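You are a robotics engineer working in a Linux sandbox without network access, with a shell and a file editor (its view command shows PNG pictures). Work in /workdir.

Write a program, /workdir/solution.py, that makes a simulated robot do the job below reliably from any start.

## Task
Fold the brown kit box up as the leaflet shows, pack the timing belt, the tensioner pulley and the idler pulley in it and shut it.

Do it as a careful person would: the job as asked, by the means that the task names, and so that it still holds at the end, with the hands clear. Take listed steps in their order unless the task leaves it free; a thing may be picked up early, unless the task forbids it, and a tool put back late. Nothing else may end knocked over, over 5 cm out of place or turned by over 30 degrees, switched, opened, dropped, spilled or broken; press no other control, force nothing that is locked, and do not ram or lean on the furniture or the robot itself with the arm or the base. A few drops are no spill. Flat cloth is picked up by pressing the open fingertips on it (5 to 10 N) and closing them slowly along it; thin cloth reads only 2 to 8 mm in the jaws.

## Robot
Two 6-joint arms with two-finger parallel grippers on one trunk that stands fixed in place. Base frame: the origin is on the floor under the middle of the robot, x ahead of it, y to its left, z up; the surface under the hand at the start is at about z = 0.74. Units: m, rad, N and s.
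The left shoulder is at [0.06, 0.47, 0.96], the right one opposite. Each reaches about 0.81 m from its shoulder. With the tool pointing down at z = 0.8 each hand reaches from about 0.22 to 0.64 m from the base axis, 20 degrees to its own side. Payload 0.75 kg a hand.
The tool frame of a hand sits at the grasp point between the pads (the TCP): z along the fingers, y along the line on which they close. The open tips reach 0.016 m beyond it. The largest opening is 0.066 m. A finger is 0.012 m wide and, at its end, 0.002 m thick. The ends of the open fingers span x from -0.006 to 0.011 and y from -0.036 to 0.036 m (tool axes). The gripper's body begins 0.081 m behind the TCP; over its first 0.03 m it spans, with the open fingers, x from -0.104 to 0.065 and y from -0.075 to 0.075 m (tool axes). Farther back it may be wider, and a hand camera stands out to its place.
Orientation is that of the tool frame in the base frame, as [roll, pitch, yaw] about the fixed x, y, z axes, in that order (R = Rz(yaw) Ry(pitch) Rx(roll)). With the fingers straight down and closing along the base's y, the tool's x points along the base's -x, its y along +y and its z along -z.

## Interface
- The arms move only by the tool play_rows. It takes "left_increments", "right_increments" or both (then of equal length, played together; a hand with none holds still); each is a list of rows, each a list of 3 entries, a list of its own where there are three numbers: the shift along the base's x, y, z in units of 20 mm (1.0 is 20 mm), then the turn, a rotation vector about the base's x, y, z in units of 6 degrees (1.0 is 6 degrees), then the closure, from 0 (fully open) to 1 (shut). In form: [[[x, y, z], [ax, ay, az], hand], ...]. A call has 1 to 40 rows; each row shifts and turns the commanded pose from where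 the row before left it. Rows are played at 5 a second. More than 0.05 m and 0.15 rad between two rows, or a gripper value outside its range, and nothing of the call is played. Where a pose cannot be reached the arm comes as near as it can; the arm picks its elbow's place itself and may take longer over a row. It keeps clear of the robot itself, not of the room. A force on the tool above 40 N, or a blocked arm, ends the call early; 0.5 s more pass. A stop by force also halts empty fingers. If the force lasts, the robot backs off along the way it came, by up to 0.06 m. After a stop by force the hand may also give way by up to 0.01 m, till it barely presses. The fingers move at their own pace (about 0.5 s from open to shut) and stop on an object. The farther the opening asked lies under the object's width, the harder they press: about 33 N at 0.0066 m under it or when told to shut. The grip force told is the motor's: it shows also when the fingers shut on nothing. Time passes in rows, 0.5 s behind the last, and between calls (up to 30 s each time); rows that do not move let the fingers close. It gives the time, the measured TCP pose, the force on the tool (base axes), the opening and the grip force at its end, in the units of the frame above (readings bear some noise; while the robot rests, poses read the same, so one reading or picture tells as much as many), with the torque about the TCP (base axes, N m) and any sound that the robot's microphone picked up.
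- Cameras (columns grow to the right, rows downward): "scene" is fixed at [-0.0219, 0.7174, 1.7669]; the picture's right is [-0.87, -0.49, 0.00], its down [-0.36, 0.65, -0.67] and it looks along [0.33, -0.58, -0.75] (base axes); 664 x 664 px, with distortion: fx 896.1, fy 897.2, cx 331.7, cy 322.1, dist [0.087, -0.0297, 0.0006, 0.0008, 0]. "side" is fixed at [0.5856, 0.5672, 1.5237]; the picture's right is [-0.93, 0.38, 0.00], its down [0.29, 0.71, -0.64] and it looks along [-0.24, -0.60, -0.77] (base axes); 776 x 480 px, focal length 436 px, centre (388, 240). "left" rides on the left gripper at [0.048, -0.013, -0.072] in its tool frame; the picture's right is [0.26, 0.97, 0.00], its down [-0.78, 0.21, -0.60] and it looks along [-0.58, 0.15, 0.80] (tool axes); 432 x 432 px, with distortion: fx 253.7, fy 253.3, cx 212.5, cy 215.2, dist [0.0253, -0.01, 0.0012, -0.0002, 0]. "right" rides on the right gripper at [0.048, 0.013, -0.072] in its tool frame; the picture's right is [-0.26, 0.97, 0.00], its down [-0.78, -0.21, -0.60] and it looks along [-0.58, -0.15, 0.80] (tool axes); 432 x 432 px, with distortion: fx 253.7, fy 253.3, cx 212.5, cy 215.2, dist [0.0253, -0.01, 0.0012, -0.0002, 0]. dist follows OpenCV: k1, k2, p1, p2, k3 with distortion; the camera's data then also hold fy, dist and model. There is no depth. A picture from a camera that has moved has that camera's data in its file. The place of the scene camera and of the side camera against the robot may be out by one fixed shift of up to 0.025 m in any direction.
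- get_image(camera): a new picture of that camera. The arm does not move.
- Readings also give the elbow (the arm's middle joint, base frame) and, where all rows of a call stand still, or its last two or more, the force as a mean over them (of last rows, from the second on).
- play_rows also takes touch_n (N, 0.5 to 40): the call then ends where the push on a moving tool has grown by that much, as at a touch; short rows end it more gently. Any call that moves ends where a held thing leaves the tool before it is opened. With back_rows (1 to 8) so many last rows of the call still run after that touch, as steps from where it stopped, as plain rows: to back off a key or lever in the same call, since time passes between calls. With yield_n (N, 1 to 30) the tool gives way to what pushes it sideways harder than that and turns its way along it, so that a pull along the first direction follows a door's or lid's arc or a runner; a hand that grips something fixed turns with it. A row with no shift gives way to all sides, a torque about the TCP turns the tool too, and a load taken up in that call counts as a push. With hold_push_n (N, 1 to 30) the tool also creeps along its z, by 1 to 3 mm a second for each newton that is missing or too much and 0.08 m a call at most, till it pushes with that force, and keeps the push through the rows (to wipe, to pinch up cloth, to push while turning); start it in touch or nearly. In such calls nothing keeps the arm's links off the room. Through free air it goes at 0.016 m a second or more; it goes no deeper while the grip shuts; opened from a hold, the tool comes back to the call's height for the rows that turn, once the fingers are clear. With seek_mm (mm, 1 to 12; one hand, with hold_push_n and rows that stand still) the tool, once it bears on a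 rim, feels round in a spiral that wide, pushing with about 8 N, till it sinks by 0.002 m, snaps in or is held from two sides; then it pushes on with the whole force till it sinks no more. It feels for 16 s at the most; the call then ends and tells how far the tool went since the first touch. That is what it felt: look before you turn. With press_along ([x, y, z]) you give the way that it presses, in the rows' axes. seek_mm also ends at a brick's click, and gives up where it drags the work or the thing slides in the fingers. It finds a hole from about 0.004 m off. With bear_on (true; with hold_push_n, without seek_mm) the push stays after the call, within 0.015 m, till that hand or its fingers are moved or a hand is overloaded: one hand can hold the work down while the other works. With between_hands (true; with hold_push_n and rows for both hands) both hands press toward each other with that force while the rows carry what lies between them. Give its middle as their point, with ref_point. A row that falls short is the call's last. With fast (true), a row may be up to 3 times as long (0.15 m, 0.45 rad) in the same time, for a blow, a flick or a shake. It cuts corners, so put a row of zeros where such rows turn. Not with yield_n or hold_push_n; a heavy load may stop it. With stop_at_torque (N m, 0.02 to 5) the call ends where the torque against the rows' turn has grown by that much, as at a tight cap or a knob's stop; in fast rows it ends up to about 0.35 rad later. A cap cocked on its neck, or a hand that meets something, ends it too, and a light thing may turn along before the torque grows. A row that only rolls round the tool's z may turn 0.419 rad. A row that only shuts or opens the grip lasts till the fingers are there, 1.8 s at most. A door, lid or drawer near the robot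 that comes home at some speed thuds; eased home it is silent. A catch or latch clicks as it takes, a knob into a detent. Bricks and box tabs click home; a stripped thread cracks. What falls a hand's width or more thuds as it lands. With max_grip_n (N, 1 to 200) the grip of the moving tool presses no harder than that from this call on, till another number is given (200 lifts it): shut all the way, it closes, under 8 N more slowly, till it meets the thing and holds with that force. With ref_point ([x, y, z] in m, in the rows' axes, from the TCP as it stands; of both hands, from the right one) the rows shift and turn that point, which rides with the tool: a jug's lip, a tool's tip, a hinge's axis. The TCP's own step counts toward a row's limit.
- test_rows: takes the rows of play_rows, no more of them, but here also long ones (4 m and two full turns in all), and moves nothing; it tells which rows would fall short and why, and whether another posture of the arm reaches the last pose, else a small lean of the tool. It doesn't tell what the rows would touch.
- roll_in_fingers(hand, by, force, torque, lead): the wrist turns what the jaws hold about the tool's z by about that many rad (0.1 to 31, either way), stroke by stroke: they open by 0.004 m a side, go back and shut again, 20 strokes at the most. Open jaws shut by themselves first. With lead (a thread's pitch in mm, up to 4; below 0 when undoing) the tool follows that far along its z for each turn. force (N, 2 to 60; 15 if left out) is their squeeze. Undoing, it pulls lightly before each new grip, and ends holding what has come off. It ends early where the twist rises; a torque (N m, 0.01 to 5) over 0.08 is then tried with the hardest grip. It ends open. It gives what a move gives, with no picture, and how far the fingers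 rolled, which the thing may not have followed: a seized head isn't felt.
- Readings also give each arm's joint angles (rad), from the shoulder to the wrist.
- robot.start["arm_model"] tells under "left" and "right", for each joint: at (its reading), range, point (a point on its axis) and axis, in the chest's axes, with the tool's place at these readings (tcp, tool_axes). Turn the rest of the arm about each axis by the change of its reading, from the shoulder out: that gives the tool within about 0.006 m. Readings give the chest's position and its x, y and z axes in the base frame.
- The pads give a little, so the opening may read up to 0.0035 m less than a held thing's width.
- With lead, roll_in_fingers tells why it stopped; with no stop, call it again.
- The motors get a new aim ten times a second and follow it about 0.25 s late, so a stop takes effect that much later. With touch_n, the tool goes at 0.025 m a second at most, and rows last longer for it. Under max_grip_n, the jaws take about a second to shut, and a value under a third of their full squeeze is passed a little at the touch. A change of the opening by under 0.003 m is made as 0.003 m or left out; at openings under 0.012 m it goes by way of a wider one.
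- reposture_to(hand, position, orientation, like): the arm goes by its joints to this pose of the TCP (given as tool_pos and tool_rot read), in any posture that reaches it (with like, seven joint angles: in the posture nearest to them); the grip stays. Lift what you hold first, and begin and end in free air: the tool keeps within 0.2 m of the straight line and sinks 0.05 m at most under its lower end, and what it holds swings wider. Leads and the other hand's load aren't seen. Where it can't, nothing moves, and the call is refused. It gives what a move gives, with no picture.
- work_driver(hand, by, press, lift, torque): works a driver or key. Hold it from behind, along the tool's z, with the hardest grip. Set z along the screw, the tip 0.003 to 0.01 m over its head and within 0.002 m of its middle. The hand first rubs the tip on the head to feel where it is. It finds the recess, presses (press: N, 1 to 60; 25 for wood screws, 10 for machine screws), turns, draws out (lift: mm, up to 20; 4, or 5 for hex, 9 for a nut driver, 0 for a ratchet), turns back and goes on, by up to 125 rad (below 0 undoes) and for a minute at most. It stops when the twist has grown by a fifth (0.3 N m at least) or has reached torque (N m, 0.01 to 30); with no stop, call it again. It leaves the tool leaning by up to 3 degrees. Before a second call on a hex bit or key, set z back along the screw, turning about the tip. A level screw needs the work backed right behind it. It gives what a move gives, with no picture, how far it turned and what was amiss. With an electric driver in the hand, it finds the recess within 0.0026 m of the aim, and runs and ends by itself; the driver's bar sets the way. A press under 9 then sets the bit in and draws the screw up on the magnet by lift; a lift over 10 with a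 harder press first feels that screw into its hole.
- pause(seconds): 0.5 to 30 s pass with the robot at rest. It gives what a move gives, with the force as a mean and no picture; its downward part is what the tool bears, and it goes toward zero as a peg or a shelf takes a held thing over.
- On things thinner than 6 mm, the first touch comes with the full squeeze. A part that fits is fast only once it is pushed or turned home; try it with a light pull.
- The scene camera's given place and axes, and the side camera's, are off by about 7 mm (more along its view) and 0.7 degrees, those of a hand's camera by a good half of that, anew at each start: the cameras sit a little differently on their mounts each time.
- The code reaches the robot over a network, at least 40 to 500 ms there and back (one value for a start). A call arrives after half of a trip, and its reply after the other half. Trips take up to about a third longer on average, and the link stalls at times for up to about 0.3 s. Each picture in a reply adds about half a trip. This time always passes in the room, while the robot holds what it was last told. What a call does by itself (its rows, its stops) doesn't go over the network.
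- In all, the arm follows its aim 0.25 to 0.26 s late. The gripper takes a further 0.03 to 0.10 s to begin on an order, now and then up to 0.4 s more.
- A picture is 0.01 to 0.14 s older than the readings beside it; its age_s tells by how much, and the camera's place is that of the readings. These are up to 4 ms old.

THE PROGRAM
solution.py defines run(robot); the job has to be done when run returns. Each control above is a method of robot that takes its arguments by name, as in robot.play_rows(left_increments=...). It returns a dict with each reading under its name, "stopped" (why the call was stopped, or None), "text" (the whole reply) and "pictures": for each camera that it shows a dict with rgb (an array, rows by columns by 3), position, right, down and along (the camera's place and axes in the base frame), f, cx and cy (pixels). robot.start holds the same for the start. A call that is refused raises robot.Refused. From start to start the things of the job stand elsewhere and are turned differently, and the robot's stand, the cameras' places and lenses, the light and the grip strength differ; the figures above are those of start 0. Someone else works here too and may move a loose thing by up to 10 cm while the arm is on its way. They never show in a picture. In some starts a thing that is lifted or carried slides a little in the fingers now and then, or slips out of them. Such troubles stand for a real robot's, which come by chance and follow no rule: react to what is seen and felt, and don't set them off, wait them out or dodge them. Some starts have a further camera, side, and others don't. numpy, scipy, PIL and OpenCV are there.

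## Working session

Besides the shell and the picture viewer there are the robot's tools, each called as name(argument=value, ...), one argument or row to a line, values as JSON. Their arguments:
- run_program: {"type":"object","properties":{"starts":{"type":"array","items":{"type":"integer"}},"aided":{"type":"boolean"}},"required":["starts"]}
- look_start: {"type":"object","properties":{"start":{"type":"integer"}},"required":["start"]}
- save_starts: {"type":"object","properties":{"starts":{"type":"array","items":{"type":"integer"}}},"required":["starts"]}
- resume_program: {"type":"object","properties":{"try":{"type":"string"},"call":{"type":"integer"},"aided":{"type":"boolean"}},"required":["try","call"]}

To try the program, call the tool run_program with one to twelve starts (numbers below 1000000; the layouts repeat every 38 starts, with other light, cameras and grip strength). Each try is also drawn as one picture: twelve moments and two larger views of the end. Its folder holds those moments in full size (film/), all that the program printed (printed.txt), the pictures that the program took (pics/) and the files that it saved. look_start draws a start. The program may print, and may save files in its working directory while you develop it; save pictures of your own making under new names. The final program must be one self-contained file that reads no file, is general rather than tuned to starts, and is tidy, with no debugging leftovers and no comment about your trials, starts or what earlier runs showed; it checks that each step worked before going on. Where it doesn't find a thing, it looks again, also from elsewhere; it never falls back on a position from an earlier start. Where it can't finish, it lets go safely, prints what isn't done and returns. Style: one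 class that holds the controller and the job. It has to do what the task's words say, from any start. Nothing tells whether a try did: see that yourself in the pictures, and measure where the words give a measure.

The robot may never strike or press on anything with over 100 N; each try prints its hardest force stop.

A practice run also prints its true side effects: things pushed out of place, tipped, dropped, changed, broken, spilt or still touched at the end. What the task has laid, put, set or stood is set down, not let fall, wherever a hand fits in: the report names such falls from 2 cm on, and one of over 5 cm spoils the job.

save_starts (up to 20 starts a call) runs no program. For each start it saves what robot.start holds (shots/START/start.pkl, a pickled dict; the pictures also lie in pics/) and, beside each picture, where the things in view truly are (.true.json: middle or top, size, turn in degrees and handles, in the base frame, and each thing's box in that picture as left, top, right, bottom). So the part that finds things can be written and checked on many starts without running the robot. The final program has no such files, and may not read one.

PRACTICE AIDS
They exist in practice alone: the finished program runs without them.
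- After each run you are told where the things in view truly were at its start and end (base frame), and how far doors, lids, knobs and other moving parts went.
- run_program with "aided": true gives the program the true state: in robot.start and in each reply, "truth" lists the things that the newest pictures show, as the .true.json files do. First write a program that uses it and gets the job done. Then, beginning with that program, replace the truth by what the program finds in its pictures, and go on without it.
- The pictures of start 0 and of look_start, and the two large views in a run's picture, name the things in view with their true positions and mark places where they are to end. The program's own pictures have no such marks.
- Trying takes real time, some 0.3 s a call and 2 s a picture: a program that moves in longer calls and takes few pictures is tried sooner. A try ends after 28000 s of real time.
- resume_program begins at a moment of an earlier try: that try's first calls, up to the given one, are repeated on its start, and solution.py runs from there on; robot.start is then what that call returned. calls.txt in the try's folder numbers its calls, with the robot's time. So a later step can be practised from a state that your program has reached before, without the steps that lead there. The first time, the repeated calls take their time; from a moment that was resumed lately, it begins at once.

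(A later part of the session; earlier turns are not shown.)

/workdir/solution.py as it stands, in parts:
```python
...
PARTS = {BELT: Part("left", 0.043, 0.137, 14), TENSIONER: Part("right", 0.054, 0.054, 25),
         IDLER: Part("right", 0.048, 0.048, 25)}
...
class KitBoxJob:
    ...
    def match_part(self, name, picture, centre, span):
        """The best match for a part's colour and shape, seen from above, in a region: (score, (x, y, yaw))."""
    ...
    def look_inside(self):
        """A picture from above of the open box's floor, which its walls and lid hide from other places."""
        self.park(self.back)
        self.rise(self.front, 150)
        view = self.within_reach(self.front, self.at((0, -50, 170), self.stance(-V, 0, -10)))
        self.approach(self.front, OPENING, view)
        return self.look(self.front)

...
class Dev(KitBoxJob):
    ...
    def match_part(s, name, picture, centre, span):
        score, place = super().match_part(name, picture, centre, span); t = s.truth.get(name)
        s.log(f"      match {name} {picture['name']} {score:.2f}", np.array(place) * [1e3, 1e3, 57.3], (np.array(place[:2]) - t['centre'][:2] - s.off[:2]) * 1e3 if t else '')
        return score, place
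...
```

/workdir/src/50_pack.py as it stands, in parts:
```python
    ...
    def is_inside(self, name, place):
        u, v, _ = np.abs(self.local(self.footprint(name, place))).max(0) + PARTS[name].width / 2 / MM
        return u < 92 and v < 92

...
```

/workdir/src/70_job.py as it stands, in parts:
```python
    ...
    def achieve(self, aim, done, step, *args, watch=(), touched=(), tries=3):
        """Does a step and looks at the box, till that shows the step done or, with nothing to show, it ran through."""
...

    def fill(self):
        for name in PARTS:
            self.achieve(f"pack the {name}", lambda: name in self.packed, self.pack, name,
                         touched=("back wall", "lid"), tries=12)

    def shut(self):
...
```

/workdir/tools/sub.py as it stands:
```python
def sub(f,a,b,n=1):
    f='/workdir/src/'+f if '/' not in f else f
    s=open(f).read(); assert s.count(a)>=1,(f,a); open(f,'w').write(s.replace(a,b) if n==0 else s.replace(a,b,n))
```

```bash
cd /workdir && cat src/50_pack.py
```

```text
    # ------------------------------------------------------------ handling the parts

    def grasp_axes(self, name, place):
        """Tool axes for taking a part: across the belt, or across the arm's reach for a pulley."""
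        hand, point = PARTS[name].hand, np.array([*place[:2], BENCH])
        R = self.reaching(hand, point, 0 if name == BELT else 6)
        if name != BELT:
            return R
        across = rot_z(place[2]) @ V
        return tool_axes(R[:, 2], across * np.sign(across @ R[:, 1]))

    @staticmethod
    def above(place, R, height):
        """The fingertips so high above where they take a part that lies at a place."""
        return Pose(np.array([*place[:2], BENCH + 0.005 + height]) - R @ TIP, R)

    def take(self, name, place):
        """Homes in on a part with the hand's camera, and grips it; gives its place and the tool's axes."""
        part = PARTS[name]
        for distance, span in ((0.07, 0.13), (0, 0.04)):
            R = self.grasp_axes(name, place)
            self.approach(part.hand, OPENING, self.above(place, R, 0.035).drawn_back(distance))
            score, place = self.match_part(name, self.look(part.hand), place[:2], (span, span))
            if score < 0.68:
                raise Trouble(f"the {name} is no longer where it was")
            if self.folds["back wall"] > 10 and self.room_from_lid(name, place, self.box) < 0.004:
                raise Trouble(f"the {name} lies under the lid")
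        R = self.grasp_axes(name, place)
        self.move(part.hand, self.above(place, R, 0.028), self.above(place, R, 0), step=0.012)
        self.set_grip(part.hand, 0, max_grip_n=part.grip)
        self.wait(1)
        self.check_hold(name)
        return place, R

    def check_hold(self, name):
        part = PARTS[name]
        if abs(self.opening(part.hand) - part.width + 0.0015) > 0.007:
            raise Trouble(f"the {name} isn't in the jaws")

    def transfer(self, name, place, goal, closing, floor=0.0, height=0.035):
        """Carries a part to a goal at that height and sets it down there, with the jaws along a line."""
        hand = PARTS[name].hand
        place, R = self.take(name, place)
        turns = [rot_z(np.arctan2(k * closing[1], k * closing[0]) - np.arctan2(R[1, 1], R[0, 1])) @ R for k in (1, -1)]
        end = min(turns, key=lambda Q: abs(self.inverse(hand, goal + 0.06 * UP, Q)[5]))
        try:
            self.move(hand, self.above(place, R, 0.02))
            self.set_down(name, goal, end, floor, height)
        except self.mishaps:
            self.set_down(name, place, R, 0.0, height)
            raise

    def set_down(self, name, place, R, floor, height):
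        """Lifts the part in the jaws to that height, takes it to a place and lets go of it on the floor there."""
        hand = PARTS[name].hand
        self.check_hold(name)
        self.rise(hand, height / MM + 5)
        self.check_hold(name)
        self.move(hand, self.within_reach(hand, self.above(place, R, height)), self.above(place, R, min(height, 0.06)))
        self.check_hold(name)
        self.move(hand, self.above(place, R, floor + 0.006), self.above(place, R, floor), step=0.012)
        self.set_grip(hand, min(PARTS[name].width + 0.011, OPENING), max_grip_n=200)
        self.move(hand, self.above(place, R, 0.06))

    def footprint(self, name, place):
        """Points along a part's middle line; it reaches half its width beyond them."""
        reach = (PARTS[name].length - PARTS[name].width) / 2
        return np.array([*place[:2], BENCH]) + np.outer(np.linspace(-reach, reach, 5), rot_z(place[2]) @ U)

    def clearance(self, name, place, box):
        """How far a part at a place is from the flat blank in that pose."""
        outline = self.world(OUTLINE, box)
        inside = max(cv2.pointPolygonTest(outline[:, :2].astype(np.float32), tuple(point[:2]), True)
                     for point in self.footprint(name, place))
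        return -inside - PARTS[name].width / 2

    def is_awkward(self, name, place):
        """Whether a part lies so far away, or so near the lid, that it can't go straight into the box."""
        return (self.lean_for(PARTS[name].hand, place) > (4 if name == BELT else 16)
                or self.room_from_lid(name, place, self.packing_pose()) < 0.026)

    def room_from_lid(self, name, place, box):
        """How far the gripper's body stays from the raised lid of a box in that pose, in taking a part."""
        if PARTS[name].hand == self.front:
            return np.inf
        pose = self.above(place, self.grasp_axes(name, place), 0)
        body = pose.p + np.array([(x, y, -0.1) for x in (-0.104, 0.065) for y in (-0.08, 0.08)]) @ pose.R.T
        return ((body - self.world((0, 254, 0), box)) @ self.box_axes(box[2]) @ V).min()

    def is_in_the_way(self, name, place):
        end, half = self.bench_pose(), PARTS[name].width / 2
        u, v, _ = ((self.footprint(name, place) - [*end[:2], BENCH]) @ self.box_axes(end[2])).T
        return (np.any((np.abs(u) < 0.185 + half) & (v > -0.255 - half) & (v < 0.375 + half))
                or min(self.clearance(name, place, box) for box in blend([self.box, end], 8)) < 0.008)

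    def set_aside(self, name, places):
        """Moves a part to the nearest free spot at its hand's end of the bench.  A far pulley is taken with the
        tool leant outward; that lean is turned aside on the way, lest the wrist straighten."""
        m = np.sign(SHOULDER[PARTS[name].hand][1])
        farthest = max(m * place[1] for place in places.values())
        spots = [np.array([x, m * y, 0]) for x in np.arange(0.40 if name == BELT else 0.34, 0.59, 0.02)
                 for y in (0.41, 0.43, np.clip(farthest, 0.43, 0.5))]

        def cost(spot):
            room = min([np.linalg.norm(spot[:2] - place[:2]) - 0.095
                        for other, place in places.items() if other != name]
                       + [self.clearance(name, spot, self.box) - 0.025, 0.0])
            return np.linalg.norm(spot[:2] - places[name][:2]) - 30 * room

        spot = min(spots, key=cost)
        askew = 50 if name != BELT and self.lean_for(PARTS[name].hand, places[name]) > 16 else 0
        self.transfer(name, places[name], np.array([*spot[:2], BENCH]), rot_z(np.radians(askew)) @ V)
        places[name] = spot

    def clear_bench(self):
        """Sets the parts aside that are in the way of the blank, or awkward to reach."""
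        places = {name: self.find_part(name) for name in PARTS}
        for name in PARTS:
            if self.is_in_the_way(name, places[name]) or self.is_awkward(name, places[name]):
                self.set_aside(name, places)

    def is_inside(self, name, place):
        u, v, _ = np.abs(self.local(self.footprint(name, place))).max(0) + PARTS[name].width / 2 / MM
        return u < 92 and v < 92

    def put_in(self, name, place):
        """Puts a part in the box: the belt in the half on the robot's left, the pulleys in the other."""
        hand = PARTS[name].hand
        goal = self.world(({BELT: 0, TENSIONER: -38, IDLER: 40}[name], 38 if hand == self.back else -32, 0))
        self.transfer(name, place, goal, self.heading(V if name == BELT else U), CARD * MM,
                      0.225 if hand == self.back else 0.075)
        score, place = self.match_part(name, self.look(hand), goal[:2], (0.05, 0.05))
        if score < 0.6 or not self.is_inside(name, place):
            raise Trouble(f"the {name} isn't in the box")
        self.packed.add(name)

    def pack(self, name):
        """Does what is next to get a part into the box, by where the two lie."""
        hand = PARTS[name].hand
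        self.park("left" if hand == "right" else "right")
        place = self.find_part(name)
        if self.is_inside(name, place):
            self.packed.add(name)
        elif self.room_from_lid(name, place, self.box) < 0.014:
            self.shift_box(self.posed(0.40, np.clip(self.sense * place[1] - 0.42, -0.16, 0.01), -2))
        elif self.is_awkward(name, place):
            neighbours = [other for other in PARTS if PARTS[other].hand == hand and other not in {name, *self.packed}]
            self.set_aside(name, {name: place, **{other: self.find_part(other) for other in neighbours}})
        elif not self.is_at(self.packing_pose(), 2):
            self.shift_box(self.packing_pose())
        else:
            self.put_in(name, place)
```

```bash
cd /workdir && cat src/27_items.py && sed -n 1,60p src/00_head.py
```

```text
    # ------------------------------------------------------------ finding the parts

    def match_part(self, name, picture, centre, span):
        """The best match for a part's colour and shape, seen from above, in a region: (score, (x, y, yaw))."""
        cell, half = 0.0015, 42
        xs, ys = (c + cell * np.arange(-int(s / cell) - half, int(s / cell) + half + 1) for c, s in zip(centre, span))
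        plane = np.stack([*np.meshgrid(xs, ys), np.full((len(ys), len(xs)), BENCH + PART_HEIGHT)], -1)
        r, g, b = (self.sample(self.colours(picture)[2], self.project(picture, plane), 0) + 10).transpose(2, 0, 1)
        x, y = np.meshgrid(*[cell * np.arange(-half, half + 1)] * 2)

        def scores(tint, depth):
            shape, near = np.clip(0.5 + depth / cell, 0, 1).astype(np.float32), (depth > -0.011).astype(np.float32)
            shape = (shape - shape.sum() / near.sum()) * near
            total, squares = (cv2.matchTemplate(t, near, cv2.TM_CCORR) for t in (tint, tint ** 2))
            spread = np.maximum(squares - total ** 2 / near.sum(), 0.012 * near.sum())
            return cv2.matchTemplate(tint, shape, cv2.TM_CCORR) / np.sqrt(spread * (shape ** 2).sum())

        if name == BELT:
            blue = cv2.morphologyEx(np.clip(2 * np.log(b / r) - 0.2, 0, 1), cv2.MORPH_CLOSE, np.ones((7, 7)))

            def sleeve(yaw):
                along, across = x * np.cos(yaw) + y * np.sin(yaw), y * np.cos(yaw) - x * np.sin(yaw)
                score = scores(blue, np.minimum(SLEEVE / 2 - np.abs(along), PARTS[BELT].width / 2 - np.abs(across)))
                row, column = np.unravel_index(score.argmax(), score.shape)
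                return score[row, column], (xs[column + half], ys[row + half], yaw)

            yaw = max(map(sleeve, np.radians(np.arange(-90, 90, 12))))[1][2]
            return max(map(sleeve, yaw + np.radians(np.arange(-8, 9, 2))))

        radius = np.hypot(x, y)
        orange = np.clip((np.log(r / g) - 0.4 * np.abs(np.log(g / b)) - 0.08) / 0.45, 0, 1)
        score = scores(orange, np.minimum(RING[1] - radius, radius - RING[0]))
        for _ in range(3):
            row, column = np.unravel_index(score.argmax(), score.shape)
            window = np.s_[row:row + 2 * half + 1, column:column + 2 * half + 1]
            ring = (0.2 * r + 0.8 * g)[window][np.abs(radius - 0.016) < 0.001]
            rim = r[window][np.abs(radius - 0.022) < 0.001]
            black_rim = np.median(rim) < 1.11 * np.median(ring)
            if black_rim == (name == IDLER):
                return score[row, column], (xs[column + half], ys[row + half], 0.0)
            cv2.circle(score, (int(column), int(row)), 26, 0, -1)
        return 0.0, (*centre, 0.0)

    def find_part(self, name):
        """Where a part lies, as the cameras see it from afar; its hand looks from more places if need be."""
        hand = PARTS[name].hand
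        m = np.sign(SHOULDER[hand][1])
        for x, y, z, roll in SEARCH:
            self.rise(hand, self.safe_height(hand))
            self.gap[hand] = OPENING
            self.go(hand, Pose(np.array([x, m * y, z]), rot_z(-m * roll) @ tool_axes((0.15, 0, -1), V)))
            for camera in (hand, *self.fixed):
                score, place = self.match_part(name, self.look(camera), (0.5, m * 0.27), (0.28, 0.41))
                if score > (0.74 if camera == hand else 0.7):
                    return np.array(place)
        if self.locked:
            score, place = self.match_part(name, self.look_inside(), self.box[:2], (0.08, 0.08))
            if score > 0.7:
                return np.array(place)
        raise Trouble(f"the {name} isn't to be seen")

    def look_inside(self):
        """A picture from above of the open box's floor, which its walls and lid hide from other places."""
        self.park(self.back)
        self.rise(self.front, 150)
        view = self.within_reach(self.front, self.at((0, -50, 170), self.stance(-V, 0, -10)))
        self.approach(self.front, OPENING, view)
        return self.look(self.front)
"""Folds the kit box up, packs the belt and the two pulleys in it and shuts it."""
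import re
from contextlib import suppress
from typing import NamedTuple

import cv2
import numpy as np
from scipy.spatial.transform import Rotation

HANDS = ("left", "right")
BENCH = 0.74
UP = np.array([0.0, 0.0, 1.0])
MM = 0.001

# The arms: shoulder, links, and how far each joint trails its command.
SHOULDER = {"left": np.array([0.06, 0.47, 0.96]), "right": np.array([0.06, -0.47, 0.96])}
UPPER_ARM, CRANK, FOREARM, HAND = 0.3059, 0.1974, 0.300, 0.1997
JOINT_LAG = np.array([5.4, 2.7, 2.6, 1.3, 1.3, 3.8]) * 1e-3
JOINT_STIFFNESS = np.array([250.0, 265.0, 227.0, 40.0, 40.0, 20.0])
OPENING = 0.066
TIP = np.array([0.0025, 0.0, 0.016])

# How far a fixed camera may be out (shift, turn), and a hand's (shift and turn on the tool, six joints, shoulder).
ERROR_SIZES = np.repeat([0.02, 0.015], 3), np.repeat([0.006, 0.01, 0.012, 0.03, 0.002], 3)
# The left hand's views of the blank, mirrored for the right one: place, lean of the fingers, roll.
SURVEY = (((-0.04, 0.16, 0.07), (0.0, -0.1), 0.0), ((-0.02, 0.12, 0.01), (0.0, -0.5), 1.3),
          ((-0.09, 0.14, 0.03), (-0.3, -0.3), 0.6), ((0.00, 0.13, 0.00), (0.4, -0.1), -0.9),
          ((-0.03, 0.10, 0.03), (0.1, -0.3), -1.8), ((-0.05, 0.12, 0.01), (0.2, -0.1), -3.1))
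# Its views in search of a part: place and roll.
SEARCH = ((0.40, 0.40, 1.0, 0), (0.42, 0.48, 0.94, 1.4), (0.54, 0.35, 0.99, 0), (0.30, 0.38, 0.99, 0),
          (0.52, 0.52, 0.95, 0), (0.40, 0.12, 1.02, 0))

# The blank, in mm.  Box frame: u across, v from the front wall to the lid, w up.
CARD = 3.0
HALF = [(0, -193.4), (90.8, -193.4), (93.8, -146.3), (93.8, -139.6), (99, -139.6), (99, -148.9),
        (132.6, -148.9), (143, -128), (143, -88.2), (144.7, -88.2), (144.7, 88.2), (143, 88.2),
        (143, 124.6), (132.8, 144.9), (94, 144.9), (105, 151), (118, 165), (132, 189), (132, 291.2),
        (92, 306.8), (92, 312.6), (87.5, 312.6), (75.8, 352.8), (0, 352.8)]
OUTLINE = [(u, v, 0) for u, v in HALF] + [(-u, v, 0) for u, v in HALF[::-1]]
RIM = [((0, -193.4), (32, -193.4)), ((91, -191), (93.3, -151)), ((102, -148.9), (130, -148.9)),
       ((134.5, -145), (142, -130)), ((142.9, -125), (142.9, -92)), ((144.7, -85), (144.7, 85)),
       ((142.9, 92), (142.9, 121)), ((142, 126.5), (134.5, 141.5)), ((130, 144.9), (103, 144.9)),
       ((132, 192), (132, 289)), ((130, 292), (96, 305.3)), ((86.5, 316), (76.5, 350.5)),
       ((72, 352.8), (0, 352.8))]

U, V, W = np.eye(3)
NEAR, FAR = -1, 1


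def panel_table():
    """For each panel: the one it hangs on, a point of its crease, the way out from there, its corners when flat."""
    def both(*half):
        return [*half, *((-u, v) for u, v in half[::-1])]

    panels = {"base": (None, (0, -93.1), (0, 1), both((96.5, -91.6), (96.5, 91.6))),
              "front wall": ("base", (0, -91.6), (0, -1), both((98, -139.6), (98, -91.6))),
              "wall top": ("front wall", (0, -139.6), (0, -1), both((93.8, -146.3), (93.8, -139.6))),
              "inner wall": ("wall top", (0, -146.3), (0, -1), both((90.8, -193.4), (93.8, -146.3))),
              "back wall": ("base", (0, 91.6), (0, 1), both((98, 91.6), (98, 139.6))),
              "lid": ("back wall", (0, 139.6), (0, 1), both((92, 139.6), (92, 312.6))),
```

```bash
cd /workdir && cat src/25_track.py && cat src/90_dev.py
```

```text
    # --------------------------------------------------------- following the box

    def edge_evidence(self, picture):
        """Per pixel: how clear an edge there is, and which way it runs, as the tensor's entries xx, xy and yy."""
        light = np.log(self.colours(picture)[0] + 0.25 * self.card_colour[picture["name"]][1])
        gy, gx = np.gradient(light)
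        tensor = np.dstack([gx * gx, gx * gy, gy * gy]) / (gx * gx + gy * gy + 0.04 ** 2)[..., None]
        return cv2.GaussianBlur(tensor.astype(np.float32), (0, 0), 1.2)

    def agreement_with(self, pictures):
        """A function of the box's pose and folds: how well its silhouette and its edges agree with these pictures."""
        views = [(p, self.viewpoint(p), self.card_evidence(p), self.edge_evidence(p)) for p in pictures]
        slabs, rims = [], []
        for *_, corners in PANELS.values():
            slabs.append(np.array([(u, v, w) for u, v in corners for w in (0, CARD)]))
            rim = [corners[0]] + [point for a, b in zip(corners, np.roll(corners, -1, 0))
                                  for point in blend([a, b], int(np.ceil(np.linalg.norm(b - a) / 5)))]
            rims.append(np.c_[rim, np.full(len(rim), CARD / 2)])
        cuts = np.cumsum([len(points) for points in slabs + rims])[:-1]
        joined = np.concatenate([np.arange(len(rim)) < len(rim) - 1 for rim in rims])[:-1]

        def agreement(box, folds):
            placed = list(self.placements(folds).values())
            points = self.world(np.concatenate([p @ R.T + t for p, (R, t) in zip(slabs + rims, placed * 2)]), box)
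            total = 0.0
            for picture, view, card, edges in views:
                pixels = self.project(picture, points, view).astype(np.float32)
                shape = np.zeros(card.shape, np.uint8)
                for slab in np.split(np.round(pixels * 16).astype(np.int32), cuts)[:len(slabs)]:
                    cv2.fillConvexPoly(shape, cv2.convexHull(slab), 1, shift=4)
                rim = pixels[cuts[len(slabs) - 1]:]
                dx, dy = np.diff(rim, axis=0).T
                xx, xy, yy = self.sample(edges, (rim[None, 1:] + rim[None, :-1]) / 2, 0)[0].T
                across = ((xx - yy) * (dy * dy - dx * dx) - 4 * xy * dx * dy) / (np.hypot(dx, dy) + 0.5)
                total += cv2.mean(card, shape)[0] * cv2.countNonZero(shape) + EDGE_WEIGHT * across @ joined
            return total

        return agreement

    def fit_box(self, pictures, former, watch, touched):
        """Finds the box's pose and folds in the pictures.  A fold lies near what is expected or what it was; one
        that the step has touched may be farther off, and a watched one at any angle."""
        agreement, names = self.agreement_with(pictures), list(PANELS)[1:]
        units = np.r_[MM, MM, 0.007, np.ones(len(names))]
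        expected, unchanged = (np.r_[self.box, [folds[name] for name in names]] / units
                               for folds in (self.folds, former))
        doubt, limit = np.array([(np.inf, np.inf)] * 3 + [(12, 180) if name in watch else (12, 45) if name in touched
                                                         else (3, 12) for name in names]).T
        lowest = np.r_[[-np.inf] * 3, [-75 if "ear" in name[0] else -3 for name in names]]
        axes = dict(zip(["x", "y", "yaw", *names], np.eye(len(units))))
        shifts = [axes["x"], axes["y"], axes["yaw"],
                  axes["yaw"] + 0.7 * (np.cos(self.box[2]) * axes["x"] + np.sin(self.box[2]) * axes["y"])]
        loose = [name for name in names
                 if (name in watch + touched or abs(self.folds[name]) > 2) and name not in self.locked]
        turns = [axes[name] for name in loose]
        turns += [axes[name] - 0.75 * axes[PANELS[name][0]] for name in loose if PANELS[name][0] in loose]

        def score(x):
            change = np.minimum(np.abs(x - expected), np.abs(x - unchanged))
            if np.any(change > limit) or np.any(x < lowest):
                return -np.inf
            return (agreement(x[:3] * units[:3], dict(zip(names, x[3:])))
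                    - CHANGE_COST * np.log1p((change / doubt) ** 2).sum())

        def refined(x):
            for _ in range(2):
                for name in watch + touched:
                    x = max([x] + [x + axes[name] * (angle - x @ axes[name]) for angle in range(-72, 125, 3)],
                            key=score)
                x = climb(score, x, shifts + turns, (8, 4, 2, 1))
            return x

        x = refined(max((climb(score, x, shifts, (30, 15, 15, 8, 4, 2)) for x in (expected, unchanged)), key=score))
        if np.hypot(*(x - expected)[:2]) > 15:
            # A shift along the box can pass for a fold of its lid, and the other way round.
            along = np.r_[rot_z(x[2] * units[2])[:2, 1], np.zeros(len(x) - 2)]
            start = np.r_[x[:3], expected[3:]] - along * (along @ (x - expected))
            x = max([x] + [refined(start + shift * along) for shift in range(-105, 106, 30)], key=score)
        x = climb(score, x, shifts + turns, (1, 0.5, 0.5))
        self.box = x[:3] * units[:3]
        self.folds.update(zip(names, x[3:]))


import itertools, pickle, base64, zlib, copy, sys, traceback
np.set_printoptions(precision=1, suppress=True, linewidth=200)
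SHORT = {'front wall':'fw','wall top':'wt','inner wall':'iw','back wall':'bw','lid':'lid','flap':'flap','side':'s','front ear':'fe','back ear':'be','wing':'w'}
def short(n): return SHORT[n] if isinstance(n, str) else SHORT[n[0]] + 'NF'[n[1] > 0]
AGAIN = NOSIDE = False; STATE = None; CHEAT = False; STOP = None; PROBE = ()
class Stop(Exception): pass
class Dev(KitBoxJob):
    def __init__(s, robot):
        s.truth = {}; s.piclog = []; s.count = 0; s.skip = 0; s.depth = 0; s.logf = open('log.txt', 'w'); s.stepname = ''
        super().__init__(robot if 'scene' in robot.start.get('pictures', {}) else type('R', (), {'start': dict(robot.start, pictures={'scene': 0}), 'Refused': robot.Refused}))
        s.robot = robot; s.reading = dict(robot.start); s.note(robot.start)
    def log(s, *a): print(*a, file=s.logf, flush=True)
    def note(s, r):
        if r.get('truth'):
            for t in s.truth.values(): t['stale'] = t.get('stale', 0) + 1
        for t in r.get('truth') or []: s.truth[t['name'].replace('brown kit box ', '')] = dict(t)
        w, l, b = (s.truth.get(n) for n in ('back wall', 'lid', 'brown kit box'))
        if l and b and not l.get('stale') and (not w or w.get('stale')):
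            yaw = np.radians(b['yaw']); d = (np.array(l['centre']) - b['centre']) * 1e3; a = np.radians(l['now'])
            s.truth['back wall'] = dict(now=np.degrees(np.arctan2(d[2], d[:2] @ [-np.sin(yaw), np.cos(yaw)] - 91.6) - np.arctan2(86.5 * np.sin(a), 48 + 86.5 * np.cos(a))), centre=[0, 0, 0], derived=True)
        ex = [l for l in (r.get('text') or '').split('\n') if l and not l.startswith(('t:', 'left_', 'right_', 'chest ', 'left joints allow', 'right joints allow', 'truth', 'stops so far'))]
        if ex: s.log('   >>', ' | '.join(ex)[:120])
        return super().note(r)
    def look(s, name):
        g = s.robot.get_image
        class Rb:
            def get_image(_, camera):
                r = g(camera=camera); s.note({'truth': r.get('truth')}); return r
        rb = s.robot; s.robot = Rb()
        try: return super().look(name)
        finally: s.robot = rb
    def state(s):
        return copy.deepcopy({k: {h: tuple(g) for h, g in v.items()} if k == 'goal' else v for k, v in s.__dict__.items() if k not in ('robot', 'sightings', 'piclog', 'reading', 'truth', 'logf', 'skip', 'depth', 'mishaps')})
    def mark(s, tag):
        s.note(s.robot.pause(seconds=0.5))
        pickle.dump((s.reading['t'], s.state()), open(f'state_{tag}.pkl', 'wb'))
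    def restore(s):
        s.__dict__.update(pickle.loads(zlib.decompress(base64.b64decode(STATE)))); s.sightings = []
        s.goal = {h: Pose(*g) for h, g in s.goal.items()}; s.skip, s.count = s.count, 0
    def tname(s, n):
        if isinstance(n, str): return {'flap': 'lid flap'}.get(n, n)
        return ('left ' if n[1] * s.sense < 0 else 'right ') + {'wing': 'lid wing'}.get(n[0], n[0])
    def true(s, n, age=3):
        t = s.truth.get(s.tname(n), {}); return t.get('now', np.nan) if t.get('stale', 0) <= age else np.nan
    def true_box(s):
        b = s.truth.get('brown kit box')
        if not b or s.box is None: return None
        t = np.array([*b['centre'][:2], np.radians(b['yaw'])]); t[2] = s.box[2] + (t[2] - s.box[2] + np.pi) % (2 * np.pi) - np.pi
        if not hasattr(s, 'off'): s.off = (s.box - t) * [1, 1, 0]
        return t + s.off
    def reset(s, hand):
        if s.count >= s.skip: super().reset(hand)
    def survey(s, h):
        super().survey(h); s.__dict__.pop('off', None); s.true_box(); s.log('survey', s.box * [1e3, 1e3, 57.3], getattr(s, 'off', np.zeros(3)) * 1e3)
        for n in HANDS: s.log('  ', n, s.errors[n] * 1e3)
        pickle.dump([(b, [{k: v for k, v in p.items() if k != 'colours'} for p in P]) for b, P in s.sightings], open('survey.pkl', 'wb'))
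    def achieve(s, aim, done, step, *args, **k):
        if s.depth: return super().achieve(aim, done, step, *args, **k)
        s.count += 1
        if s.count <= s.skip: return
        if STOP and s.count > STOP: raise Stop()
        s.count -= 1; s.mark(s.count + 1); s.count += 1; s.stepname = step.__name__
        if s.stepname == 'attempt': c = dict(zip(step.__code__.co_freevars, (x.cell_contents for x in step.__closure__))); s.stepname = c['step'].__name__ + str(list(c['args']))
        s.log(f"{s.count} {s.stepname} {' '.join(map(str, args))} t={s.reading['t']:.0f}")
        s.depth += 1
        if AGAIN and k.get('watch'): flip, real = itertools.cycle((False, True)), done; done = lambda: next(flip) and real()
        try: super().achieve(aim, done, step, *args, **k)
        finally: s.depth -= 1
    def place_blank(s):
        if not s.depth and s.is_at(s.bench_pose()): s.count += 1
        super().place_blank()
    def let_go(s):
        s.log('   TROUBLE', sys.exc_info()[1], [f.name + ':' + str(f.lineno) for f in traceback.extract_tb(sys.exc_info()[2])][1:4]); super().let_go()
    def play(s, ways, retries=8, **o):
        try: super().play(ways, retries, **o)
        finally:
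            f = sys._getframe(1)
            while f.f_code.co_name in ('move', 'go', 'move_both', 'set_grip', 'approach', 'grip_card', 'release_card'): f = f.f_back
            if s.box is not None and f.f_code.co_name not in ('survey', 'overlook', 'rise', 'find_part', 'play', 'park'):
                o = f'      .{f.f_code.co_name}:{f.f_lineno}'
                for h in ways: o += f" {'FB'[h == s.back]}{s.fingertip(h)} e{s.local(s.pose(h)[0]) - s.local(s.goal[h][0])} F{np.round(np.array(s.reading[h + '_contact_force']) @ s.box_axes(s.box[2])).astype(int)} g{s.opening(h) * 1e3:.1f}"
                s.log(o, s.truthline(0))
    def truthline(s, age=3):
        t = s.true_box()
        if t is None: return ''
        return f"| box {np.round(s.local([*t[:2], BENCH])[:2]).astype(int)} {np.degrees(t[2] - s.box[2]) * s.sense:.0f} " + ' '.join(f'{short(n)}{s.true(n, age):.0f}' for n in list(PANELS)[1:] if abs(s.true(n, age)) > 1.5)
    def fit_box(s, pictures, former, watch, touched):
        before = s.state(); t = s.true_box()
        s.piclog.append(dict(pictures=[{k: v for k, v in p.items() if k != 'colours'} for p in pictures], watch=watch, touched=touched, former=former, state=before, box=t, folds={n: s.true(n) for n in list(PANELS)[1:]}, step=f'{s.count} {s.stepname}'))
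        if CHEAT:
            s.log('   true', s.truthline()); s.box = t
            s.folds.update({n: s.true(n) for n in list(PANELS)[1:] if np.isfinite(s.true(n))})
        else:
            was = s.box; super().fit_box(pictures, former, watch, touched); watch = watch + touched; now, s.box = s.box, was; d = np.r_[s.local([*now[:2], BENCH])[:2], np.degrees(now[2] - was[2]) * s.sense]; s.box = now
            s.log('   seen', d.round().astype(int), ' '.join(f'{short(n)}{a:.0f}' + (f'({s.true(n):.0f})' if abs(s.true(n) - a) > 3 else '') for n, a in s.folds.items() if n in watch or abs(a - former[n]) > 3 or abs(s.true(n) - a) > 5), s.truthline().split(']')[0][6:])
    def match_part(s, name, picture, centre, span):
        score, place = super().match_part(name, picture, centre, span); t = s.truth.get(name)
        s.log(f"      match {name} {picture['name']} {score:.2f}", np.array(place) * [1e3, 1e3, 57.3], (np.array(place[:2]) - t['centre'][:2] - s.off[:2]) * 1e3 if t else '')
        return score, place
def run(robot):
    if NOSIDE: robot.start['pictures'].pop('side', None)
    s = Dev(robot)
    if STATE: s.restore()
    try: experiment(s) if 'experiment' in globals() else s.work()
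    except Stop: s.look('scene'); s.count -= 1; s.mark('stop')
    finally: pickle.dump(s.piclog, open('pics.pkl', 'wb'))
    print('steps', s.count)
```

```bash
cd /workdir && tail -30 solution.py; cat src/20_cam.py | sed -n 150,218p; grep -n "def shut_lid" -A48 src/40_fold.py
```

```text
        if t is None: return ''
        return f"| box {np.round(s.local([*t[:2], BENCH])[:2]).astype(int)} {np.degrees(t[2] - s.box[2]) * s.sense:.0f} " + ' '.join(f'{short(n)}{s.true(n, age):.0f}' for n in list(PANELS)[1:] if abs(s.true(n, age)) > 1.5)
    def fit_box(s, pictures, former, watch, touched):
        before = s.state(); t = s.true_box()
        s.piclog.append(dict(pictures=[{k: v for k, v in p.items() if k != 'colours'} for p in pictures], watch=watch, touched=touched, former=former, state=before, box=t, folds={n: s.true(n) for n in list(PANELS)[1:]}, step=f'{s.count} {s.stepname}'))
        if CHEAT:
            s.log('   true', s.truthline()); s.box = t
            s.folds.update({n: s.true(n) for n in list(PANELS)[1:] if np.isfinite(s.true(n))})
        else:
            was = s.box; super().fit_box(pictures, former, watch, touched); watch = watch + touched; now, s.box = s.box, was; d = np.r_[s.local([*now[:2], BENCH])[:2], np.degrees(now[2] - was[2]) * s.sense]; s.box = now
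            s.log('   seen', d.round().astype(int), ' '.join(f'{short(n)}{a:.0f}' + (f'({s.true(n):.0f})' if abs(s.true(n) - a) > 3 else '') for n, a in s.folds.items() if n in watch or abs(a - former[n]) > 3 or abs(s.true(n) - a) > 5), s.truthline().split(']')[0][6:])
    def match_part(s, name, picture, centre, span):
        score, place = super().match_part(name, picture, centre, span); t = s.truth.get(name)
        s.log(f"      match {name} {picture['name']} {score:.2f}", np.array(place) * [1e3, 1e3, 57.3], (np.array(place[:2]) - t['centre'][:2] - s.off[:2]) * 1e3 if t else '')
        return score, place
def run(robot):
    if NOSIDE: robot.start['pictures'].pop('side', None)
    s = Dev(robot)
    if STATE: s.restore()
    try: experiment(s) if 'experiment' in globals() else s.work()
    except Stop: s.look('scene'); s.count -= 1; s.mark('stop')
    finally: pickle.dump(s.piclog, open('pics.pkl', 'wb'))
    print('steps', s.count)

_shut = KitBoxJob.shut
def shut(s):
    p = s.look_inside(); cv2.imwrite('inside.png', p['rgb'][..., ::-1]); s.log('   inside')
    for name in PARTS: s.match_part(name, p, s.box[:2], (0.08, 0.08))
    s.overlook(); _shut(s)
KitBoxJob.shut = shut
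        self.find_blank(pictures)
        middle = np.clip(self.world((0, 60, 0)), (0.38, -0.04, 0), (0.44, 0.04, 1))
        for hand, m in (("right", -1), ("left", 1)):
            self.gap[hand] = OPENING
            for place, lean, roll in SURVEY:
                R = tool_axes((lean[0], m * lean[1], -1), (-np.sin(m * roll), np.cos(roll), 0))
                self.go(hand, self.within_reach(hand, Pose(middle + np.multiply(place, (1, m, 1)) + height * UP, R)))
                pictures.append(self.look(hand))
            self.park(hand)
        change = np.abs(self.card_evidence(self.look(pictures[0]["name"])) - self.card_evidence(pictures[0]))
        if np.sum(cv2.blur(change, (5, 5)) > 1.4) > 500:
            raise Trouble("the blank has moved")
        self.find_blank(pictures)
        self.sightings.append((self.box, pictures))
        self.calibrate()
        for hand in HANDS:
            self.goal[hand] = Pose(*self.corrected(hand, self.aim[hand]))

    def calibrate(self):
        """Fits the errors of all cameras and joints, and the blank's poses, to the pictures of all surveys together:
        first roughly by the card's area, then finely by its rim."""
        x = np.concatenate([*self.errors.values(), *(box for box, _ in self.sightings)])
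        parts = np.split(np.arange(len(x)),
                         np.cumsum([len(e) for e in self.errors.values()] + [3] * len(self.sightings)))
        own, poses = dict(zip(self.errors, parts)), parts[len(self.errors):-1]
        views = [(picture, np.r_[pose, own[picture["name"]]])
                 for pose, (_, pictures) in zip(poses, self.sightings) for picture in pictures]
        rim, outward = self.rim_points()
        band = rim[::2] + outward[::2] * np.arange(-26, 27, 4)[:, None, None]
        evidence = [self.card_evidence(picture) for picture, _ in views]

        def cover(x):
            seen = sum(self.sample(card, self.project(p, self.world(band, x[i[:3]]), self.viewpoint(p, x[i[3:]])), 0)
                       for (p, i), card in zip(views, evidence))
            return seen[:7].sum() - seen[7:].sum()

        axes = np.eye(len(x))
        ways = [*axes[poses[-1]] * [[1], [1], [4]]]
        if len(poses) == 1:
            ways += [way for name, i in own.items() for way in (3 * axes[i[9:12]] if name in HANDS else axes[i[:2]])]
        x = climb(cover, x, ways, MM * np.array([12, 12, 6, 6, 3, 3]))
        doubt = np.concatenate([ERROR_SIZES[name in HANDS] for name in own] + [np.ones(3 * len(poses))])
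        for radius in (12, 12, 8, 6, 4, 3, 3, 3):
            normal, pull, counts = np.diag(0.25 / doubt ** 2), -0.25 * x / doubt ** 2, dict.fromkeys(own, 0)
            for picture, i in views:
                points, pixels, across = self.trace_rim(picture, x[i[:3]], self.viewpoint(picture, x[i[3:]]), radius)
                miss, *nudged = [((self.project(picture, self.world(points, y[:3]), self.viewpoint(picture, y[3:]))
                                   - pixels) * across).sum(1) for y in x[i] + np.eye(len(i) + 1, len(i), -1) * 1e-5]
                slope = (np.array(nudged) - miss) / 1e-5
                weight = 25 / max(len(miss), 25) / (1 + (3 * miss / radius) ** 2)
                normal[np.ix_(i, i)] += slope * weight @ slope.T
                pull[i] -= slope * weight @ miss
                counts[picture["name"]] += np.sum(np.abs(miss) < 1.5) >= 20
            x = x + np.linalg.solve(normal, pull)
        if min(counts[hand] for hand in HANDS) < 4:
            self.sightings.pop()
            raise Trouble("the hands' cameras don't see the blank's rim")
        self.errors, self.box = {name: x[i] for name, i in own.items()}, x[poses[-1]]
        self.sightings = [(x[i], pictures) for i, (_, pictures) in zip(poses, self.sightings)]
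        for name in own:
            self.learn_colour([picture for picture in self.sightings[-1][1] if picture["name"] == name])

    def learn_colour(self, pictures):
        """Notes how warm and how bright the card looks to the camera that took these pictures."""
        inside = self.world(np.stack([*np.meshgrid(range(-80, 81, 10), range(-180, 301, 10)), np.zeros((49, 17))], -1))
        rgb = np.concatenate([self.sample(self.colours(p)[2], self.project(p, inside), 0)[self.sample(
            self.card_evidence(p), self.project(p, inside), 0) > 0.5] for p in pictures])
        if len(rgb) > 50:
            self.card_colour[pictures[0]["name"]] = np.median(np.log(rgb[:, 0] / rgb[:, 2])), np.median(rgb[:, 0])
453:    def shut_lid(self):
454-        """The leaflet's step 8: the lid comes down with its wings and flap inside the walls."""
455-        if not self.is_at(self.packing_pose(), 3) and self.folds["back wall"] + self.folds["lid"] < 105:
456-            self.shift_box(self.packing_pose())
457-            self.rise(self.front)
458-        self.bring_lid_over()
459-        self.folds.update({"back wall": 48, "lid": 47})
460-        for _ in range(3):
461-            self.tuck_flap()
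462-            if self.press_lid():
463-                self.folds.update({"back wall": 88, "lid": 92, "flap": 87})
464-                return
465-        raise Trouble("the flap doesn't go in")
```

```bash
cd /workdir && python3 - <<'E'
from sub import sub
sub('src/70_job.py','''    def fill(self):
        for name in PARTS:
            self.achieve(f"pack the {name}", lambda: name in self.packed, self.pack, name,
                         touched=("back wall", "lid"), tries=12)
''','''    def pack_missing(self):
        for name in PARTS:
            if name not in self.packed:
                self.achieve(f"pack the {name}", lambda: name in self.packed, self.pack, name,
                             touched=("back wall", "lid"), tries=12)

    def fill(self):
        """Packs the parts, and once more any that a last look into the box doesn't show there."""
        self.pack_missing()
        self.achieve("look into the box", None, self.count_parts)
        self.pack_missing()
''')
sub('src/50_pack.py','''    def put_in(self, name, place):
''','''    def count_parts(self):
        """Looks into the box and notes which parts lie in it."""
        picture = self.look_inside()
        matches = {name: self.match_part(name, picture, self.box[:2], (0.08, 0.08)) for name in PARTS}
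        self.packed = {name for name, (score, place) in matches.items() if score > 0.6 and self.is_inside(name, place)}

    def put_in(self, name, place):
''')
E
./mk.py final && wc -l solution.py && awk 'length>120' solution.py | wc -l && python3 -m pyflakes solution.py 2>&1 | head; grep -n "print(" solution.py; grep -n "open(\|imwrite\|truth" solution.py; cp solution.py final_v1.py; ls runs | sed 's/^[0-9]*_//' | tr '\n' ' ' | cut -c1-600
```

```text
1573 solution.py
0
python3.13: No module named pyflakes
1376:    def footprint(self, name, place):
1385:                     for point in self.footprint(name, place))
1403:        u, v, _ = ((self.footprint(name, place) - [*end[:2], BENCH]) @ self.box_axes(end[2])).T
1434:        u, v, _ = np.abs(self.local(self.footprint(name, place))).max(0) + PARTS[name].width / 2 / MM
1474:                print(f"Trouble on the way to {aim}: {trouble}.")
1567:                print(f"Gave up: {trouble}. Not done: {'; '.join(name for name, _ in stages[done:])}.")
1569:        print("The box is folded, packed and shut.")
start1 start1 start13 start4 start13 start4 start4 start4 start4 start1 start1 start1 start1 start4 start1 start1 start1 start1 start1 start1 start1 start1 start1 start1 start1 start1 start1 start1 start1 start1 start1 start1 start1 start1 start1 start1 start1 start1 start1 start1 start1 start1 start1 start1 start1 start1 start1 start1 start1 start1 start1 start1 start1 start1 start1 start1 start1 start1 start0 start16 start5 start9 start0 start16 start0 start0 start0 start0 start16 start119 start161 start218 start232 start119 start218 start232 start44 start50 start66 start127 start166 start20Traceback (most recent call last):
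  File "<stdin>", line 1, in <module>
ModuleNotFoundError: No module named 'sub'
```

```bash
cd /workdir && find . -name "sub.py" -not -path "./runs/*"; PYTHONPATH=tools python3 - <<'E'
from sub import sub
sub('src/70_job.py','''    def fill(self):
        for name in PARTS:
            self.achieve(f"pack the {name}", lambda: name in self.packed, self.pack, name,
                         touched=("back wall", "lid"), tries=12)
''','''    def pack_missing(self):
        for name in PARTS:
            if name not in self.packed:
                self.achieve(f"pack the {name}", lambda: name in self.packed, self.pack, name,
                             touched=("back wall", "lid"), tries=12)

    def fill(self):
        """Packs the parts, and once more any that a last look into the box doesn't show there."""
        self.pack_missing()
        self.achieve("look into the box", None, self.count_parts)
        self.pack_missing()
''')
sub('src/50_pack.py','''    def put_in(self, name, place):
''','''    def count_parts(self):
        """Looks into the box and notes which parts lie in it."""
        picture = self.look_inside()
        matches = {name: self.match_part(name, picture, self.box[:2], (0.08, 0.08)) for name in PARTS}
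        self.packed = {name for name, (score, place) in matches.items() if score > 0.6 and self.is_inside(name, place)}

    def put_in(self, name, place):
''')
E
./mk.py final && wc -l solution.py && awk 'length>120' solution.py | wc -l; grep -n "count_parts\|pack_missing" solution.py; cp solution.py final_v1.py; ls runs | sed 's/.*start//' | sort -n | uniq | tail -20 | tr '\n' ' '
```

```text
./tools/sub.py
1586 solution.py
0
1437:    def count_parts(self):
1555:    def pack_missing(self):
1563:        self.pack_missing()
1564:        self.achieve("look into the box", None, self.count_parts)
1565:        self.pack_missing()
568 569 593 601 604 608 612 615 620 637 643 650 684 690 693 698 712 717 719 724 
```

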